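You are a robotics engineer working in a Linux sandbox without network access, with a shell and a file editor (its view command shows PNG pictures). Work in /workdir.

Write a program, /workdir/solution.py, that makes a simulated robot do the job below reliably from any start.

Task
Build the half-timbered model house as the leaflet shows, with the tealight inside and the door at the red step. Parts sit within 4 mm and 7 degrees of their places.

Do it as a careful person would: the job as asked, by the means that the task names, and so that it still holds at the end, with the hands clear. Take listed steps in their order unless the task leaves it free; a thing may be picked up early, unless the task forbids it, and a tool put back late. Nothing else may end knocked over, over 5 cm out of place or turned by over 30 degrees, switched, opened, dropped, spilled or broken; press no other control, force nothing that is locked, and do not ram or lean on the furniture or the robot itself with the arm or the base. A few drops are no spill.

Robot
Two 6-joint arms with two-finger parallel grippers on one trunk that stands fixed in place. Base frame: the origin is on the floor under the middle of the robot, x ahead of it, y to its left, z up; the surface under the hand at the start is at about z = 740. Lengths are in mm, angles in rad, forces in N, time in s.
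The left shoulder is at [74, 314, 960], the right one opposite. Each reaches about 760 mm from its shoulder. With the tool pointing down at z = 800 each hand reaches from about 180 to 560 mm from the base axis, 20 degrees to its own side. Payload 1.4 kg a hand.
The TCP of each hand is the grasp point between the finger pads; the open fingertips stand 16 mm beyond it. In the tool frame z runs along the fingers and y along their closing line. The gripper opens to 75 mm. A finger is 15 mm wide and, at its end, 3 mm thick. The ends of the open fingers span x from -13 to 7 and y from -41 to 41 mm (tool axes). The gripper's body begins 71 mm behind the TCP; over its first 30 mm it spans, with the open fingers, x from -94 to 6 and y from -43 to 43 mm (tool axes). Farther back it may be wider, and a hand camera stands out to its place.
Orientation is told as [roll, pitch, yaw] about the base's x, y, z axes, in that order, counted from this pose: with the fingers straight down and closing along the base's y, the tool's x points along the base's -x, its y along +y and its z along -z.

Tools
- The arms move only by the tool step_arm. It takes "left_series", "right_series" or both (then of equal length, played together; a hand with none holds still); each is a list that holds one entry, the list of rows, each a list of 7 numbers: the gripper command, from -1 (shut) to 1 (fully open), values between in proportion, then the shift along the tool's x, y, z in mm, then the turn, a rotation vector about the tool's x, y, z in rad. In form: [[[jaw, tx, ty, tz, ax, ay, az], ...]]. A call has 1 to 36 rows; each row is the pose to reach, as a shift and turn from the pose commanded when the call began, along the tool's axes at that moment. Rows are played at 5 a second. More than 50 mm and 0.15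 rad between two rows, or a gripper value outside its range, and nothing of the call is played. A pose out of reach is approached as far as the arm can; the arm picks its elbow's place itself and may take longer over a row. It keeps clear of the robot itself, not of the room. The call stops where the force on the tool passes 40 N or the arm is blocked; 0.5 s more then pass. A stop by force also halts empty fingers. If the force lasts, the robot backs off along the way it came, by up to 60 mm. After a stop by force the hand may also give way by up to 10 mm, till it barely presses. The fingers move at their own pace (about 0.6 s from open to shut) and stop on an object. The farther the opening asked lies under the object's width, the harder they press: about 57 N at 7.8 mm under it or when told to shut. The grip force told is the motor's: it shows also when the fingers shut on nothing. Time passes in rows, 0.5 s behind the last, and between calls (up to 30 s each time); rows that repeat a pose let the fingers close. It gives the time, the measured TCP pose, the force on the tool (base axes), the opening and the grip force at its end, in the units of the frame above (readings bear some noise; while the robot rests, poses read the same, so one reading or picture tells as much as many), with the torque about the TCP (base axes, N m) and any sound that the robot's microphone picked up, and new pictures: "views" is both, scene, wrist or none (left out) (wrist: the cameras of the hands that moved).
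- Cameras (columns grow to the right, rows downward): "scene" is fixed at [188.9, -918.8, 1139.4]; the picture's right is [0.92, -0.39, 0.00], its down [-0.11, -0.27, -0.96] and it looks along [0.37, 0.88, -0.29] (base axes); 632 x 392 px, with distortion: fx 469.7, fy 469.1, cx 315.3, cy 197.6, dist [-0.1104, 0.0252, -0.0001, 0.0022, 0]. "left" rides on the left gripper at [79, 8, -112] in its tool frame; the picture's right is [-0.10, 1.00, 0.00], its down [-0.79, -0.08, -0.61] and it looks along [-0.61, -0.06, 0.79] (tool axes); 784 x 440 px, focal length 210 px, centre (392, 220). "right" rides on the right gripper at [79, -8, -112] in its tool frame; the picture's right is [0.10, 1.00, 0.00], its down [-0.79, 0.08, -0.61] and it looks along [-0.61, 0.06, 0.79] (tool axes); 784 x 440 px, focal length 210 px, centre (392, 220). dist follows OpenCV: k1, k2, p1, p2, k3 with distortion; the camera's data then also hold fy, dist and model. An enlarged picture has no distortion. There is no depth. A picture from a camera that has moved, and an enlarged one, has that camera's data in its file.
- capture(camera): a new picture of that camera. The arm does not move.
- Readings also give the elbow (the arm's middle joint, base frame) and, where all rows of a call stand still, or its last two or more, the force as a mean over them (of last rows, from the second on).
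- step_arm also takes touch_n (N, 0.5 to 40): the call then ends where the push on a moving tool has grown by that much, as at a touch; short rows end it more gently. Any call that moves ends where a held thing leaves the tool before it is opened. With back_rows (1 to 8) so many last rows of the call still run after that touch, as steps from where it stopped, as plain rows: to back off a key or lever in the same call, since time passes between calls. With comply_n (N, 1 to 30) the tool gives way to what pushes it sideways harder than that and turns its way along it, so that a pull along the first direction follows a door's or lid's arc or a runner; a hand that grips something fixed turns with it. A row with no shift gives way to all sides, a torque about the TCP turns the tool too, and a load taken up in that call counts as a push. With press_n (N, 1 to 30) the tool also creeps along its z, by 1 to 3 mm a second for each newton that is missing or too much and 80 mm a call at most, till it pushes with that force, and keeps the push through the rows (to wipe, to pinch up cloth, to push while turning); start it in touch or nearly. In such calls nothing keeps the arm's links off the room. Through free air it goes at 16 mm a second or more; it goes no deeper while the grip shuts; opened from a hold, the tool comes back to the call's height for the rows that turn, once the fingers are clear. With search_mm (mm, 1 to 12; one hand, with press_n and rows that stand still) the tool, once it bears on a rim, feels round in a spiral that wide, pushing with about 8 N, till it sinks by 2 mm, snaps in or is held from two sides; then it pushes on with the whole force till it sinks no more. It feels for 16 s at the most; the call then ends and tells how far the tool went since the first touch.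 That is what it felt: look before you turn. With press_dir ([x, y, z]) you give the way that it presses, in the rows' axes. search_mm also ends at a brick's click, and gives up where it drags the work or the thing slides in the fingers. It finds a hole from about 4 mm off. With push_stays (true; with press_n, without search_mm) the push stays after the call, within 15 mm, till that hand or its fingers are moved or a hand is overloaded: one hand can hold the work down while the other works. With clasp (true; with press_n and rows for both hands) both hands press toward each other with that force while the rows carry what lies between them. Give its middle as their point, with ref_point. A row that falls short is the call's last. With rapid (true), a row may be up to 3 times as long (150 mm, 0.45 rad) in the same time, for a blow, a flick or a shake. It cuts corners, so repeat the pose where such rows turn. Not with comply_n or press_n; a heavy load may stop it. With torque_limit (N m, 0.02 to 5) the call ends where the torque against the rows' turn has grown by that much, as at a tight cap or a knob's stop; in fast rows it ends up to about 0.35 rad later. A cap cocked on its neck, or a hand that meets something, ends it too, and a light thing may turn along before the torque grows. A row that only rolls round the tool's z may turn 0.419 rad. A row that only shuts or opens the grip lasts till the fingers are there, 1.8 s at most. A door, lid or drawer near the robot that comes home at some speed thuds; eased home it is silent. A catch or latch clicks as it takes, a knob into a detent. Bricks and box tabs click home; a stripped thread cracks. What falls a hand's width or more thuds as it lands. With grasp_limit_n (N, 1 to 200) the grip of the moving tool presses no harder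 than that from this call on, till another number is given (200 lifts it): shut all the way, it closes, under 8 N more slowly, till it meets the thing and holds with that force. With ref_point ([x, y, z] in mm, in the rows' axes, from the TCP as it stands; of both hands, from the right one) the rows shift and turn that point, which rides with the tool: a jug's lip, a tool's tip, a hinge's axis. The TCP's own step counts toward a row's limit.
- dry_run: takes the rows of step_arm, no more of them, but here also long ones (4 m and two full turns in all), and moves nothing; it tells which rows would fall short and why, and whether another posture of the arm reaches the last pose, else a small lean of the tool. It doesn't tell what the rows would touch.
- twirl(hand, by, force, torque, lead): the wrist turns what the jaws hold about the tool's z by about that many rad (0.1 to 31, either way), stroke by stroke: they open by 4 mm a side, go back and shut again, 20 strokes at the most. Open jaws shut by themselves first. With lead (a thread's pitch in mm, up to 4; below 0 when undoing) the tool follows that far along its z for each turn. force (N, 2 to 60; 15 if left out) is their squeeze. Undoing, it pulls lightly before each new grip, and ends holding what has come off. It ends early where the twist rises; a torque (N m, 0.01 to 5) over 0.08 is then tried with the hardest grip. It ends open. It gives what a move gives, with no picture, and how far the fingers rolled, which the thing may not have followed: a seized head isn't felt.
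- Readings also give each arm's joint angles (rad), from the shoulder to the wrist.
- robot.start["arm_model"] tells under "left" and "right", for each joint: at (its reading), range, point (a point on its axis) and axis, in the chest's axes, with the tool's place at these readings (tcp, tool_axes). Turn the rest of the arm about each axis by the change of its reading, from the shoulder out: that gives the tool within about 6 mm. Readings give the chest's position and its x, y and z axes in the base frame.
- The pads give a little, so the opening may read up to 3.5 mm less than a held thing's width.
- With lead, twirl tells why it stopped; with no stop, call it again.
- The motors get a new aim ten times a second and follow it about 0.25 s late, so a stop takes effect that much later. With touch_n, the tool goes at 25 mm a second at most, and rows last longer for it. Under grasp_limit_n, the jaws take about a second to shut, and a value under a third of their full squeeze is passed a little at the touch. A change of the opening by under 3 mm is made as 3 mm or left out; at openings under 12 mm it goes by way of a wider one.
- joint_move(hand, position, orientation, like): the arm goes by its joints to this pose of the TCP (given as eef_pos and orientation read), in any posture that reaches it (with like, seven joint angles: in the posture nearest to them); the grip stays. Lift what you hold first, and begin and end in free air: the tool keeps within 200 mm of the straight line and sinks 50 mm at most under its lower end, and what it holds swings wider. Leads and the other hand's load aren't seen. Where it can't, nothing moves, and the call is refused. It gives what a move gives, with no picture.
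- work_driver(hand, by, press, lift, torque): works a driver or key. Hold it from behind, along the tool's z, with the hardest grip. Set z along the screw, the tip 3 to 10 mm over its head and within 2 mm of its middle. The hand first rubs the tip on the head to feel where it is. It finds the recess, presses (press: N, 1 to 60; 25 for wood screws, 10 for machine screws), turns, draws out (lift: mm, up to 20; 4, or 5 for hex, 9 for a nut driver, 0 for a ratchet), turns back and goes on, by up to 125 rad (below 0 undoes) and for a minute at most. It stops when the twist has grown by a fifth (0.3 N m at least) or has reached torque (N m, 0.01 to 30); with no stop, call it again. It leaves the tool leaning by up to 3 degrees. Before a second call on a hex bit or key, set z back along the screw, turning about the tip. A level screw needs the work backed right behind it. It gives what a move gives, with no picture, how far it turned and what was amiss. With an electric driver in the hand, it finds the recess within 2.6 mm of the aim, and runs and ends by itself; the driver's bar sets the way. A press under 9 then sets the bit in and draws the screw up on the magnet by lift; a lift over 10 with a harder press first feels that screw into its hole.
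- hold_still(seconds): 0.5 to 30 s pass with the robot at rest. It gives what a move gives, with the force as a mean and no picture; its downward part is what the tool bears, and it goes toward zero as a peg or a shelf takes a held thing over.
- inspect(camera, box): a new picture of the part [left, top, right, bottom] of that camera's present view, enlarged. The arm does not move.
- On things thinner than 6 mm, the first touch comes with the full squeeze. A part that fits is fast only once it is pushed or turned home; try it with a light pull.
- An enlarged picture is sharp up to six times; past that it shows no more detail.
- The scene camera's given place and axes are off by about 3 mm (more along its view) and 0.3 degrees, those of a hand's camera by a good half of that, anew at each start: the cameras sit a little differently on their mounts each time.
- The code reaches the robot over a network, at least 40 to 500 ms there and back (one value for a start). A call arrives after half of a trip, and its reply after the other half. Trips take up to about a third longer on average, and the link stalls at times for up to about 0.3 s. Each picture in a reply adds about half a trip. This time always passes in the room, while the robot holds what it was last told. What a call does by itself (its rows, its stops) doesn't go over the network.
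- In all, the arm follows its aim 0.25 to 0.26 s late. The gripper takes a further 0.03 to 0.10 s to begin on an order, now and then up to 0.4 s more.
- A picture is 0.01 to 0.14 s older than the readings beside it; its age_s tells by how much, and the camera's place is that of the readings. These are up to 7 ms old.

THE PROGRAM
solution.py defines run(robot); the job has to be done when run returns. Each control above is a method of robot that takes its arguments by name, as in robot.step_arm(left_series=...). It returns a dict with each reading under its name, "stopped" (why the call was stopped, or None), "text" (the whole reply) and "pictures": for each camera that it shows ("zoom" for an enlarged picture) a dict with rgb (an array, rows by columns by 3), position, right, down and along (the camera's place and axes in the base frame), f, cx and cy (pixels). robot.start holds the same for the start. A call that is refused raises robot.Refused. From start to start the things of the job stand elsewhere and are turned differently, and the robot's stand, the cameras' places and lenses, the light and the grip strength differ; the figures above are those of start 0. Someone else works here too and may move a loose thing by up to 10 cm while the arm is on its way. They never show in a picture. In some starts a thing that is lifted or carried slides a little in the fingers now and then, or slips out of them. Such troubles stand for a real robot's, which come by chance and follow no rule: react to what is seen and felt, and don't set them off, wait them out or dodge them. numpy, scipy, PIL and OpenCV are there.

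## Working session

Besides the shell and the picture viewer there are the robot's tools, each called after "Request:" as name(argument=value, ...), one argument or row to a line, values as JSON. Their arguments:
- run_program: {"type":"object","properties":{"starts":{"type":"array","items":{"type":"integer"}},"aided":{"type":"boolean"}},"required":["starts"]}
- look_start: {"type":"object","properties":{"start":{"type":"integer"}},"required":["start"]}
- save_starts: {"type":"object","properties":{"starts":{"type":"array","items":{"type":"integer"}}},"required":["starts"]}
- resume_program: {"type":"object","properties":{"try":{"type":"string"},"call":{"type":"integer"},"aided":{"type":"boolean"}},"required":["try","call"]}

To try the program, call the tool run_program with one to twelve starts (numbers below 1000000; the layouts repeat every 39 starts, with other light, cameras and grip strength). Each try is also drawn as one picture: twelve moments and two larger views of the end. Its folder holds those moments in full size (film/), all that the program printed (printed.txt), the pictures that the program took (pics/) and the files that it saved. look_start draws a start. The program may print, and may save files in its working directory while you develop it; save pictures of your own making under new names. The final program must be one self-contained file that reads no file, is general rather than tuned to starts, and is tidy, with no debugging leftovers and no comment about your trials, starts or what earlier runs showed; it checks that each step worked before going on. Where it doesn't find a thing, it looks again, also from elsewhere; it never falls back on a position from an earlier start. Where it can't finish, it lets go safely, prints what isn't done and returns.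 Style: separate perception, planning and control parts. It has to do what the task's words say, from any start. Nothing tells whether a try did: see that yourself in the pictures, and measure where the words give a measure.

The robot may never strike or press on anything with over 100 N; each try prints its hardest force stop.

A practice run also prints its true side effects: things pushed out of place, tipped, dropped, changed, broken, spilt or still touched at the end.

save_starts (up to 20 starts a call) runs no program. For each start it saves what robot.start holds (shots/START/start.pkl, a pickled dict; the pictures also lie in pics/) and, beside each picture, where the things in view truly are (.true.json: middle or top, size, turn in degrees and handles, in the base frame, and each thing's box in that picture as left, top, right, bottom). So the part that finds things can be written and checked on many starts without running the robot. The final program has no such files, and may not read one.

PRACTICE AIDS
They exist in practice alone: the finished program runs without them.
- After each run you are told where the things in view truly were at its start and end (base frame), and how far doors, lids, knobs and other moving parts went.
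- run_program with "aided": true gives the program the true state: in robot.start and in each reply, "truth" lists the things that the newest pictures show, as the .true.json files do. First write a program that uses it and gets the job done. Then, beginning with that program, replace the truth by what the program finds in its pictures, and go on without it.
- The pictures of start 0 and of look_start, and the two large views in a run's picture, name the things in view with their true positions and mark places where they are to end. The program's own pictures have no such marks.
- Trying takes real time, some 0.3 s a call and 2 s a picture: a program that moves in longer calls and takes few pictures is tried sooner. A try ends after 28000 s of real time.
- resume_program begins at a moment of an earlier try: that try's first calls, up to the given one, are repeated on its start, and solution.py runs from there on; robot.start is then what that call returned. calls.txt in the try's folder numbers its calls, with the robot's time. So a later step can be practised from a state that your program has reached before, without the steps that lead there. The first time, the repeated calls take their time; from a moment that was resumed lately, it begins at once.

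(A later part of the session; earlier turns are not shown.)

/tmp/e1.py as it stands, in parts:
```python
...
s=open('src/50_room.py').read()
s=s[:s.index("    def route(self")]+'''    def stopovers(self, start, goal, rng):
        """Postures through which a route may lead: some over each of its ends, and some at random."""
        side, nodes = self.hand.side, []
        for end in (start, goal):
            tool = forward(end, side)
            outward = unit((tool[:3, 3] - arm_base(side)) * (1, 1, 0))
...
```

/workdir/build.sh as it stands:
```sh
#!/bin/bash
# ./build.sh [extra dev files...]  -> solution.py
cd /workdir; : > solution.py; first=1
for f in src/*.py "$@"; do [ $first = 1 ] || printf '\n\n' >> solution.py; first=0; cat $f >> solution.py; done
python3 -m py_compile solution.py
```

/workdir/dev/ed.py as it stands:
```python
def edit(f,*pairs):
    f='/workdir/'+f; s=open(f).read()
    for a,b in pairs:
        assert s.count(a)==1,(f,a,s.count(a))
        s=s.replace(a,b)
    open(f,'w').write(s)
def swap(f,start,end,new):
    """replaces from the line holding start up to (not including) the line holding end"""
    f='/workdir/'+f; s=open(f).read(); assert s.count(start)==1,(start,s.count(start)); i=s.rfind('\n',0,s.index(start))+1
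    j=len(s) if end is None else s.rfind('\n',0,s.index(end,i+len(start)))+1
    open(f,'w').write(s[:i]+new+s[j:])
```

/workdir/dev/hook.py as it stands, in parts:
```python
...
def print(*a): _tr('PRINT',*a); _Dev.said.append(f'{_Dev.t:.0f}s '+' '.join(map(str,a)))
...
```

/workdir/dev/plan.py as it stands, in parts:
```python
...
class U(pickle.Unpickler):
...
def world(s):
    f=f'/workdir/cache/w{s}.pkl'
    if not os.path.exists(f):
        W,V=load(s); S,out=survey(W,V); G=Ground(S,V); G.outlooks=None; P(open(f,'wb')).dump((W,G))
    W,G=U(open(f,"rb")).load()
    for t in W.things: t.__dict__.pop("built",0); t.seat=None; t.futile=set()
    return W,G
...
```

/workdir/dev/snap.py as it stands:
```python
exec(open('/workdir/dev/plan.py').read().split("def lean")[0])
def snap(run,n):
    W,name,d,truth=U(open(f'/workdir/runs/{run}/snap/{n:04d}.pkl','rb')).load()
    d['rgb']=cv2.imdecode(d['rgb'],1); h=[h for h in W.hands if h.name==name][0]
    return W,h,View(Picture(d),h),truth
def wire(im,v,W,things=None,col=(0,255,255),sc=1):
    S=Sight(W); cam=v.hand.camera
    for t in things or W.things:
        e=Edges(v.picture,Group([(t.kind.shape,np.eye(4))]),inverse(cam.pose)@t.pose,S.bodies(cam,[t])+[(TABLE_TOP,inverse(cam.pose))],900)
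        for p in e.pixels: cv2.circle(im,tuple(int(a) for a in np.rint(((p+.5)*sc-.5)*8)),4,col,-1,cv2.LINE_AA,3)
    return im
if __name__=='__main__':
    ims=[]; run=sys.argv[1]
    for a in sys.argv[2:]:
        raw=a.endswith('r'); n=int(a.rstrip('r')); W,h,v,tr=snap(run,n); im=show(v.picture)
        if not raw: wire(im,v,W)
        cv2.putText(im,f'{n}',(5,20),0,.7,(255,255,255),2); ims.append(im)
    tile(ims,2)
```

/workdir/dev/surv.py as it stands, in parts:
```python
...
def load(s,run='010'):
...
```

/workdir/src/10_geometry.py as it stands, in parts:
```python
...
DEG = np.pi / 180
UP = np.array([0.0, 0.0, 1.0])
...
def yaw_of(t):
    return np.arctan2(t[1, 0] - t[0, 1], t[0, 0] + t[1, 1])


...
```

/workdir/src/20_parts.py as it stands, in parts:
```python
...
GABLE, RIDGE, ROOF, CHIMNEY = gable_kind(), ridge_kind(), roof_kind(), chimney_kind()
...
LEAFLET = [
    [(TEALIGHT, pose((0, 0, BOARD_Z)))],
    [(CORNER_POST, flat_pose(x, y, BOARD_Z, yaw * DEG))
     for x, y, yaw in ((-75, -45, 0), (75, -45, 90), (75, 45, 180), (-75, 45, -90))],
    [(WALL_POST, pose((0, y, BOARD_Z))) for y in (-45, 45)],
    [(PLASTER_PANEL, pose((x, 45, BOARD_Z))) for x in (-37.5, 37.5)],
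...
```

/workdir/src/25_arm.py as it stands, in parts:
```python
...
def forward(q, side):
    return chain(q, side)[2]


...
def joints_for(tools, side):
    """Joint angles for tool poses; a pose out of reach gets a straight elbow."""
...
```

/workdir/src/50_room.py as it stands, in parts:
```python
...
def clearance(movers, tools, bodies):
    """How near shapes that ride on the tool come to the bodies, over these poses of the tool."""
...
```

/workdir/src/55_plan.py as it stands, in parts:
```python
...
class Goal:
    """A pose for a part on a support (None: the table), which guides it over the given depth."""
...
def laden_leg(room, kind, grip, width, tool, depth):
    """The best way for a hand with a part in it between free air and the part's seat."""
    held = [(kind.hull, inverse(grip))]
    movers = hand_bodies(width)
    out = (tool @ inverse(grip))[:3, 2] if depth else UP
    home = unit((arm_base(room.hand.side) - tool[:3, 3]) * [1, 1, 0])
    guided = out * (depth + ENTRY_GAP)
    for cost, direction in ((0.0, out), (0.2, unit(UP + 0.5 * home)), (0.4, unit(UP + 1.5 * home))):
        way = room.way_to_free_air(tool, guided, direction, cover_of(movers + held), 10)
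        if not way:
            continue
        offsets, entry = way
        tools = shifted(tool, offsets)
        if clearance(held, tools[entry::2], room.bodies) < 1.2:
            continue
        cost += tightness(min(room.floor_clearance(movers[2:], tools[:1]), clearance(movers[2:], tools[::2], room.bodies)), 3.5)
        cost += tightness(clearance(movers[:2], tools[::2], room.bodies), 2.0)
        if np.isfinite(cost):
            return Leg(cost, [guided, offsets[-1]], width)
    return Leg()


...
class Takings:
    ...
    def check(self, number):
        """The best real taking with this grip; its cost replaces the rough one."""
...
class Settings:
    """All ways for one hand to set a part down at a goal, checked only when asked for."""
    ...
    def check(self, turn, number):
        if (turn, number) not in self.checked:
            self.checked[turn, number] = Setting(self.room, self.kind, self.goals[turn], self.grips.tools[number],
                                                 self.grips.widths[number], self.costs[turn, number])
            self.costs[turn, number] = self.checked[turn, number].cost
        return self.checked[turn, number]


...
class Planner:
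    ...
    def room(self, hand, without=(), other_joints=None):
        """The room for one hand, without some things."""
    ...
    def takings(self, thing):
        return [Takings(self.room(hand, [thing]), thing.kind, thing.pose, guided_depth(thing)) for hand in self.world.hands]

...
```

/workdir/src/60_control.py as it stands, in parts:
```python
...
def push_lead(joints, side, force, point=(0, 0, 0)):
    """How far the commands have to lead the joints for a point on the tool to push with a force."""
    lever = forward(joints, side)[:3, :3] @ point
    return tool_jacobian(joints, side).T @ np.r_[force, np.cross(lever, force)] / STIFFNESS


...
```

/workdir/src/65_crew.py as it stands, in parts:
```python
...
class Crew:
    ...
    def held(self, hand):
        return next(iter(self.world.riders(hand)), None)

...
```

```bash
cd /workdir; cat dev/mock.py; grep -n -A22 "SET timber" mock/18/trace.txt | cut -c1-170 | head -36;  grep -E "DONE" mock/18/trace.txt | tail -5
```

```text
"""kinematic stand-in for the robot: python3 dev/mock.py LAYOUT [event=callno ...]"""
import os; os.environ['OPENBLAS_NUM_THREADS']='1'
exec(open('/workdir/dev/plan.py').read().split("def lean")[0])
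class Mock:
    class Refused(Exception): pass
    def __init__(s,n,events={}):
        W,G=world(n); s.rng=np.random.default_rng(n); s.t=0; s.events=events; s.grabs=0
        s.things=W.things; s.plinth=W.things[0]
        for t in s.things:
            if t.support is None: t.place=flat_pose(*t.pose[:2,3],TABLE_Z+t.kind.stand,yaw_of(t.pose))
        s.h={h.name:h for h in W.hands}; s.mount={}; s.cmd={}; s.held={}
        for h in W.hands:
            h.errors[-6:]=0; s.mount[h.name]=h.camera.place@twist_pose(s.rng.normal(size=6)*[1,1,1,.002,.002,.002]); h.read_joints=np.array([-.5,.1,1.6,1.4,1.57,-.5]); h.update(); s.cmd[h.name]=forward(h.read_joints,h.side); h.opening=75.
        s.start=s.reply(); s.start['pictures']={n:s.render(n,[0,0,784,440]) for n in s.h}
    def reply(s,stopped=None):
        r=dict(stopped=stopped,text='',time_s=s.t)
        for n,h in s.h.items():
            T=forward(h.read_joints,h.side); r[n+'_eef_pos']=T[:3,3].tolist(); r[n+'_orientation']=Rotation.from_matrix(T[:3,:3]@FINGERS_DOWN).as_euler('xyz').tolist(); r[n+'_width']=round(h.opening,1); r[n+'_force']=[0,0,0]; r[n+'_joint angles']=[0]*7
        return r
    def render(s,n,box):
        h=s.h[n]; z=784/(box[2]-box[0]); f=210*z; c=(np.array([392,220])-box[:2])*z; cam=h.camera.pose; back=inverse(cam); K=2
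        im=np.full((440*K,784*K,3),140,np.uint8); D=np.zeros((440*K,784*K),np.float32)
        bodies=[(t.kind.shape,t.pose) for t in s.things]+[(sh,o.pose@p) for o in s.h.values() for sh,p in hand_bodies(o.opening) if sh is not CAMERA_MOUNT or o is not h]+[(TOP,np.eye(4))]
        for sh,p in bodies:
            T=back@p
            for so in sh.solids:
                P=apply(T,so.corners)
                for face,pl in zip(so.faces,so.planes):
                    nrm=T[:3,:3]@pl[:3]; d=nrm@P[face[0]]
                    if d>=0: continue
                    Q=P[face]
                    if Q[:,2].max()<5: continue
                    if Q[:,2].min()<5:
                        R=[]
                        for a,b in zip(Q,np.roll(Q,-1,0)):
                            if a[2]>=5: R.append(a)
                            if (a[2]>=5)!=(b[2]>=5): R.append(a+(b-a)*(5-a[2])/(b[2]-a[2]))
                        Q=np.array(R)
                    u=(f*Q[:,:2]/Q[:,2:]+c)*K-.5; lo=np.maximum(np.floor(u.min(0)),0).astype(int); hi=np.minimum(np.ceil(u.max(0))+1,(784*K,440*K)).astype(int)
                    if (hi<=lo).any(): continue
                    X=np.arange(lo[0],hi[0],dtype=np.float32)[None]; Y=np.arange(lo[1],hi[1],dtype=np.float32)[:,None]
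                    e=np.roll(u,-1,0)-u; sg=np.sign((u[:,0]*e[:,1]-u[:,1]*e[:,0]).sum()); m=True
                    for a,b in zip(u.astype(np.float32),(e*sg).astype(np.float32)): m=m&(b[0]*(Y-a[1])>=b[1]*(X-a[0]))
                    w=np.float32(nrm/d); inv=(w[0]*((X+.5)/K-np.float32(c[0]))/f+w[2])+w[1]*((Y+.5)/K-np.float32(c[1]))/f
                    Dv=D[lo[1]:hi[1],lo[0]:hi[0]]; m&=inv>Dv; Dv[m]=inv[m]
                    im[lo[1]:hi[1],lo[0]:hi[0]][m]=np.array(list(COLOURS.values())[so.colour])*(.78+.25*(p[:3,:3]@pl[:3])@[.4,.25,.88])
        told=forward(h.read_joints,h.side)@s.mount[n]
        return dict(rgb=cv2.resize(im,(784,440),interpolation=cv2.INTER_AREA),f=f,cx=c[0],cy=c[1],position=told[:3,3],right=told[:3,0],down=told[:3,1],along=told[:3,2])
    def inspect(s,camera,box): s.t+=.4; return dict(pictures=dict(zoom=s.render(camera,np.array(box,float))),text='',stopped=None)
    def joint_move(s,hand,position,orientation,like=None):
        s.cmd[hand]=pose(position,Rotation.from_euler('xyz',orientation).as_matrix()@FINGERS_DOWN); s.t+=1; return s.reply()
    def seats(s,t):
        out=[(s.plinth,pl@tu) for st in LEAFLET for k,pl in st if k is t.kind for tu in k.turns]
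        return out+[(r,pl@pose(rotation=rot_z(a*np.pi/2))) for r in s.things for k,pl in RACKED.get(r.kind,()) if k.depth==t.kind.depth for a in range(4)]
    def let_go(s,n,rest=None):
        t=s.held.pop(n); T=t.pose
        for sup,pl in s.seats(t) if rest is None else ():
            d,a=gap(T,sup.pose@pl)
            if d<9 and a<20*DEG: t.support,t.place=sup,pl; return
        t.support,t.place=None,flat_pose(*T[:2,3],0,yaw_of(T))@(pose((0,0,TABLE_Z+t.kind.stand)) if rest is None else rest)
    def step_arm(s,**k):
        n='left' if 'left_series' in k else 'right'; h=s.h[n]; rows=np.array(k[n+'_series'][0]); assert len(rows)<=36; last=c0=s.cmd[n]
        for r in rows:
            T=c0@twist_pose(r[1:]); d,a=gap(last,T); assert d<=50 and a<=.15 and abs(r[0])<=1,(d,a,r); last=T
        s.cmd[n]=T; h.read_joints=joints_for(T,h.side)+s.rng.normal(size=6)*.0007; h.update(); s.t+=.8+.2*len(rows); want=(rows[-1,0]+1)*37.5
        if n in s.held:
            t=s.held[n]; s.moves+=1
            if want>h.opening: s.let_go(n); h.opening=want
            else:
                ev=s.events.get(f'g{s.grabs}m{s.moves}')
                if ev=='slide': t.place=pose((0,0,PAD))@twist_pose(np.array([2,0,3,0,.12,0]))@pose((0,0,-PAD))@t.place
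                if ev=='drop':
                    R=[r for r in rests_of(t.kind)] if 'rests_of' in globals() else [None]
                    s.let_go(n,R[s.rng.integers(len(R))]); t.place=shifted(t.place,(0,-170*np.sign(t.place[1,3]-50) if np.hypot(*(t.pose-s.plinth.pose)[:2,3])<170 else 0,0)); h.opening=0; return s.reply('the held thing left the tool')
                low=max([-(inverse(sup.pose@pl)@t.pose)[2,3] for sup,pl in s.seats(t) if gap(t.pose,sup.pose@pl)[0]<40 and gap(t.pose,sup.pose@pl)[1]<.4]+[TABLE_Z+t.kind.stand-t.pose[2,3] if t.kind.stand!=10 else 0])
                if low>0:
                    nr=t.pose[:3,2]; Jn=tool_jacobian(h.joints,h.side).T@np.r_[nr,np.cross(t.pose[:3,3]-h.pose[:3,3],nr)]; h.read_joints=h.read_joints+Jn/STIFFNESS*low/(Jn@(Jn/STIFFNESS)); h.update()
        elif want<1 and h.opening>1:
            h.opening=0; best=None
            for t in s.things:
                T=inverse(h.pose)@t.pose
                if np.linalg.norm(T[:3,3])>130: continue
                for pt,ang,w,_ in t.kind.holds:
                    d=apply(T,pt)-(0,0,PAD); ax=np.array([0,1.,0]) if ang is None else T[:3,:3]@(ang if np.ndim(ang) else [np.cos(ang),np.sin(ang),0])
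                    c=np.linalg.norm(d)+8*(1-abs(ax[1]))
                    if c<12 and (best is None or c<best[0]): best=c,t,T,d,ax*np.sign(ax[1]),w
            if best:
                c,t,T,d,ax,w=best; cr=np.cross(ax,[0,1,0]); t.support=h; t.place=shifted(turned_about(T,d+(0,0,PAD),rot_exp(unit(cr)*np.arcsin(np.linalg.norm(cr)))),(0,-d[1],0)); s.held[n]=t; h.opening=w-1.5; s.grabs+=1; s.moves=0
                ev=s.events.get(f'g{s.grabs}')
                if ev: o=s.things[int(ev)]; o.place=shifted(turned_about(o.place,o.place[:3,3],rot_z(.3)),(-30,45,0))
        else: h.opening=want
        return s.reply()
TOP=Shape([block(150,990,-620,730,700,740,TABLE)])
if __name__=='__main__':
    exec(open('/workdir/dev/hook.py').read()); _Dev.snap='snap' in sys.argv
    n=int(sys.argv[1]); os.makedirs(f'/workdir/mock/{n}',exist_ok=True); os.chdir(f'/workdir/mock/{n}')
    m=Mock(n,dict(a.split('=') for a in sys.argv[2:] if '=' in a))
    _wrap(Builder,'shove',before=lambda b,s:setattr(m,'shoving',s))
    def _pushed(*a):
        t=min((t for t in m.things if t.kind is m.shoving.thing.kind),key=lambda t:gap(t.pose,m.shoving.thing.pose)[0]); t.place=t.place@twist_pose(pose_twist(m.shoving.path[-1])*(1+.1*m.rng.normal(size=6)))
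    _wrap(Arm,'push',after=_pushed)
    run(m)
    _bi.print('truly on plinth:',sum(t.support is m.plinth for t in m.things))
807: 707.4 c416 SET timber frame (358,163,842 y-46) cost 0.1 lean 30 
808- 711.2 c417   travel right 4 [358 163 913] w 18.5
809- 711.2 c418   view right zoom 1.8
810- 711.2 c418     fit plinth q0.88 n301 [2.0 0.8 3.0][0.0 0.1 -0.1] 
811- 711.2 c418     fit plinth q0.89 n297 [2.0 0.8 3.0][0.0 0.1 -0.1] wide
812- 711.2 c418     fit timber frame q0.82 n709 [-0.1 -0.1 0.0][-0.0 0.1 -0.1] 
813- 711.2 c418     fit timber frame q0.82 n708 [-0.1 -0.1 0.0][-0.0 0.0 -0.1] wide
814- 711.2 c419   view left zoom 2.1
815- 711.2 c419     fit plinth q0.80 n332 [0.6 -0.1 -0.2][0.1 0.0 0.0] 
816- 711.2 c419     fit timber frame q0.73 n540 [-0.1 0.0 -0.0][0.0 0.1 -0.1] 
817- 711.2 c419   work [-2.2 2.8 49.6][1.0 0.1 -0.2] seat [0.0 0.0] sd [0.20 0.21 0.22 0.12 0.11 0.12]
818- 714.8 c420   settle miss [1.4 2.6 5.5] [0.8 -0.5 -0.1] sag [-0.1 -0.2 0.2]
819- 714.8 c421   view right zoom 1.4
820- 714.8 c421     fit plinth q0.87 n283 [0.0 -0.1 -0.0][-0.1 0.0 -0.0] 
821- 714.8 c421     fit plinth q0.88 n282 [0.0 -0.1 -0.0][-0.1 0.0 -0.0] wide
822- 714.8 c421     fit timber frame q0.80 n709 [0.0 -0.0 0.0][0.0 -0.0 0.0] 
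823- 714.8 c421     fit timber frame q0.80 n709 [0.0 -0.0 0.0][0.0 -0.0 0.0] wide
824- 714.8 c422   view left zoom 2.2
825- 714.8 c422     fit plinth q0.78 n305 [0.4 -0.2 -0.4][0.0 0.0 0.0] 
826- 714.8 c422     fit timber frame q0.76 n572 [0.0 -0.1 -0.0][-0.1 0.0 -0.1] 
827- 714.8 c422   work [-1.0 2.7 36.4][0.9 0.2 -0.1] seat [0.0 0.0] sd [0.16 0.16 0.18 0.09 0.09 0.10]
828- 719.2 c423   press 13 to 20.0 f0 [-0.1 2.0 24.9][0.7 0.1 -0.0] aim [0.0 0.0] [0.0 0.0] w 18.5
829- 719.2 c424   view right zoom 1.4
--
941: 769.4 c457 SET timber frame (358,163,842 y-46) cost 0.1 lean 30 
942- 770.6 c458   travel right 2 [357 162 910] w 18.5
943- 770.6 c459   view right zoom 1.8
944- 770.6 c459     fit plinth q0.89 n299 [0.0 -0.1 -0.0][-0.1 0.0 -0.1] 
945- 770.6 c459     fit plinth q0.89 n299 [0.0 -0.0 -0.0][-0.1 0.0 -0.1] wide
946- 770.6 c459     fit timber frame q0.82 n710 [-0.0 -0.1 0.0][0.0 -0.0 0.0] 
947- 770.6 c459     fit timber frame q0.82 n709 [-0.0 -0.1 0.0][0.0 -0.0 0.0] wide
948- 770.6 c460   view left zoom 2.2
949- 770.6 c460     fit plinth q0.80 n336 [0.4 -0.1 -0.4][0.0 0.0 0.0] 
950- 770.6 c460     fit timber frame q0.72 n537 [-0.1 0.1 0.0][-0.0 -0.0 -0.0] 
951- 770.6 c460   work [0.0 1.7 49.8][0.6 0.1 -0.1] seat [0.0 0.0] sd [0.15 0.17 0.17 0.10 0.08 0.09]
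952- 774.2 c461   settle miss [0.8 1.6 4.0] [0.5 -0.3 0.0] sag [-0.2 -0.2 0.1]
 692.8 c408 DONE door panel [-0.3 0.0 0.1][-0.1 -0.0 0.1]
 844.2 c505 DONE timber frame [2.1 -0.2 0.0][0.0 0.0 -0.2]
 882.6 c529 DONE timber frame [0.1 -0.0 0.1][0.1 0.1 0.1]
 920.2 c551 DONE gable [0.3 -0.2 0.1][0.0 0.1 0.1]
 956.2 c573 DONE gable [-0.5 0.0 -0.1][0.0 -0.0 0.0]
```

```bash
cd /workdir; python3 - <<'E'
exec(open('dev/ed.py').read())
edit('dev/mock.py',("h.read_joints=joints_for(T,h.side)+s.rng.normal(size=6)*.0007;","h.read_joints=joints_for(T,h.side)+s.rng.normal(size=6)*.0007; h.read_joints-=push_lead(h.read_joints,h.side,UP*(.3+(s.held[n].kind.weight if n in s.held else 0)));"))
E
cat > dev/state.py <<'E'
exec(open('/workdir/dev/snap.py').read().split("if __name__")[0])
def state(d,n=None):
    """planner as it was before the step at call n (None: the last)"""
    fs=sorted(glob.glob(f'/workdir/{d}/state/*.pkl')); f=fs[-1] if n is None else f'/workdir/{d}/state/{n:04d}.pkl'
    W,_,waiting,arms,cams=U(open(f,'rb')).load(); G=U(open(f'/workdir/{d}/world.pkl','rb')).load()[1]
    PL=Planner(W); PL.ground=G; PL.waiting=waiting; return W,PL
def fp(p): return '(%.0f,%.0f,%.0f y%.0f)'%(*p[:3,3],yaw_of(p)/DEG)
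def why(PL,t,goals):
    for tk in PL.takings(t):
        ok=np.flatnonzero(np.isfinite(tk.costs)); good=[k for k in ok[:80] if np.isfinite(tk.check(k).cost)]
        print(t.kind.name,fp(t.pose),tk.room.hand.name,'rough',len(ok),'approach',sum(np.isfinite(x.approach.cost) for x in tk.checked.values()),'good',[(int(k),round(tk.costs[k],1)) for k in good][:8])
        for g in goals:
            S=Settings(tk.room,t.kind,g); ok=np.argwhere(np.isfinite(S.costs))[:80]; good=[(int(k),round(S.costs[u,k],1)) for u,k in ok if np.isfinite(S.check(u,k).cost)]
            print('   set',fp(g.pose),'rough',len(ok),'entry',sum(np.isfinite(x.entry.cost) for x in S.checked.values()),good[:8])
def goals_of(W,kind): return [Goal(W.things[0],pl,kind.depth,True) for st in LEAFLET for k,pl in st if k is kind]
E
python3 - <<'E'
exec(open('/workdir/dev/state.py').read())
W,PL=state('mock/18'); t=[t for t in W.things if t.kind is RIDGE][0]; why(PL,t,goals_of(W,RIDGE))
for h in W.hands: print(h.name,forward(PL.waiting[h],h.side)[:3,3])
E
```

```text
ridge beam (242,-19,746 y-72) left rough 67 approach 42 good [(7, np.float64(1.3)), (8, np.float64(0.3)), (9, np.float64(0.2)), (10, np.float64(0.1)), (11, np.float64(0.2)), (12, np.float64(0.5)), (49, np.float64(1.7)), (50, np.float64(0.6))]
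   set (358,164,923 y-46) rough 80 entry 0 []
ridge beam (242,-19,746 y-72) right rough 99 approach 64 good [(10, np.float64(3.1)), (11, np.float64(2.8)), (12, np.float64(1.5)), (13, np.float64(1.4)), (25, np.float64(1.4)), (26, np.float64(1.1)), (27, np.float64(0.8)), (28, np.float64(0.5))]
   set (358,164,923 y-46) rough 28 entry 0 []
left [ 323.69  392.79 1004.95]
right [ 379.83 -257.02  962.07]
```

```bash
cd /workdir; python3 - <<'E'
exec(open('dev/ed.py').read())
edit('src/55_plan.py',('''        if clearance(held, tools[entry::2], room.bodies) < 1.2:
''','''        if cost and clearance(held, tools[entry + 1::2], room.bodies) < 1.2:
'''))
E
./build.sh dev/hook.py; timeout 570 python3 dev/mock.py 18 2>&1 | tail -3; grep -E "PRINT|DIP" mock/18/trace.txt | head;  grep -E "DONE" mock/18/trace.txt | tail -7
```

```text
built 20 t 1047 pics 188 cpu 121 1047s The house is built.
truly on plinth: 20
1047.2 c613 PRINT The house is built.
 749.0 c440 DONE gable [-0.3 -0.1 0.0][0.1 -0.1 0.0]
 785.0 c462 DONE gable [0.3 -0.1 0.0][0.1 0.2 -0.3]
 825.4 c485 DONE ridge beam [-0.1 -0.2 0.0][0.2 0.0 -0.0]
 861.4 c507 DONE roof half [-0.4 0.3 -0.2][-0.1 -0.2 -0.1]
 966.2 c568 DONE roof half [-0.5 0.4 0.0][0.0 0.0 0.0]
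1005.2 c590 DONE roof half [-0.0 -0.5 0.3][-0.1 -0.1 -0.0]
1042.8 c612 DONE chimney [-0.1 0.5 0.0][-0.1 -0.0 -0.1]
```

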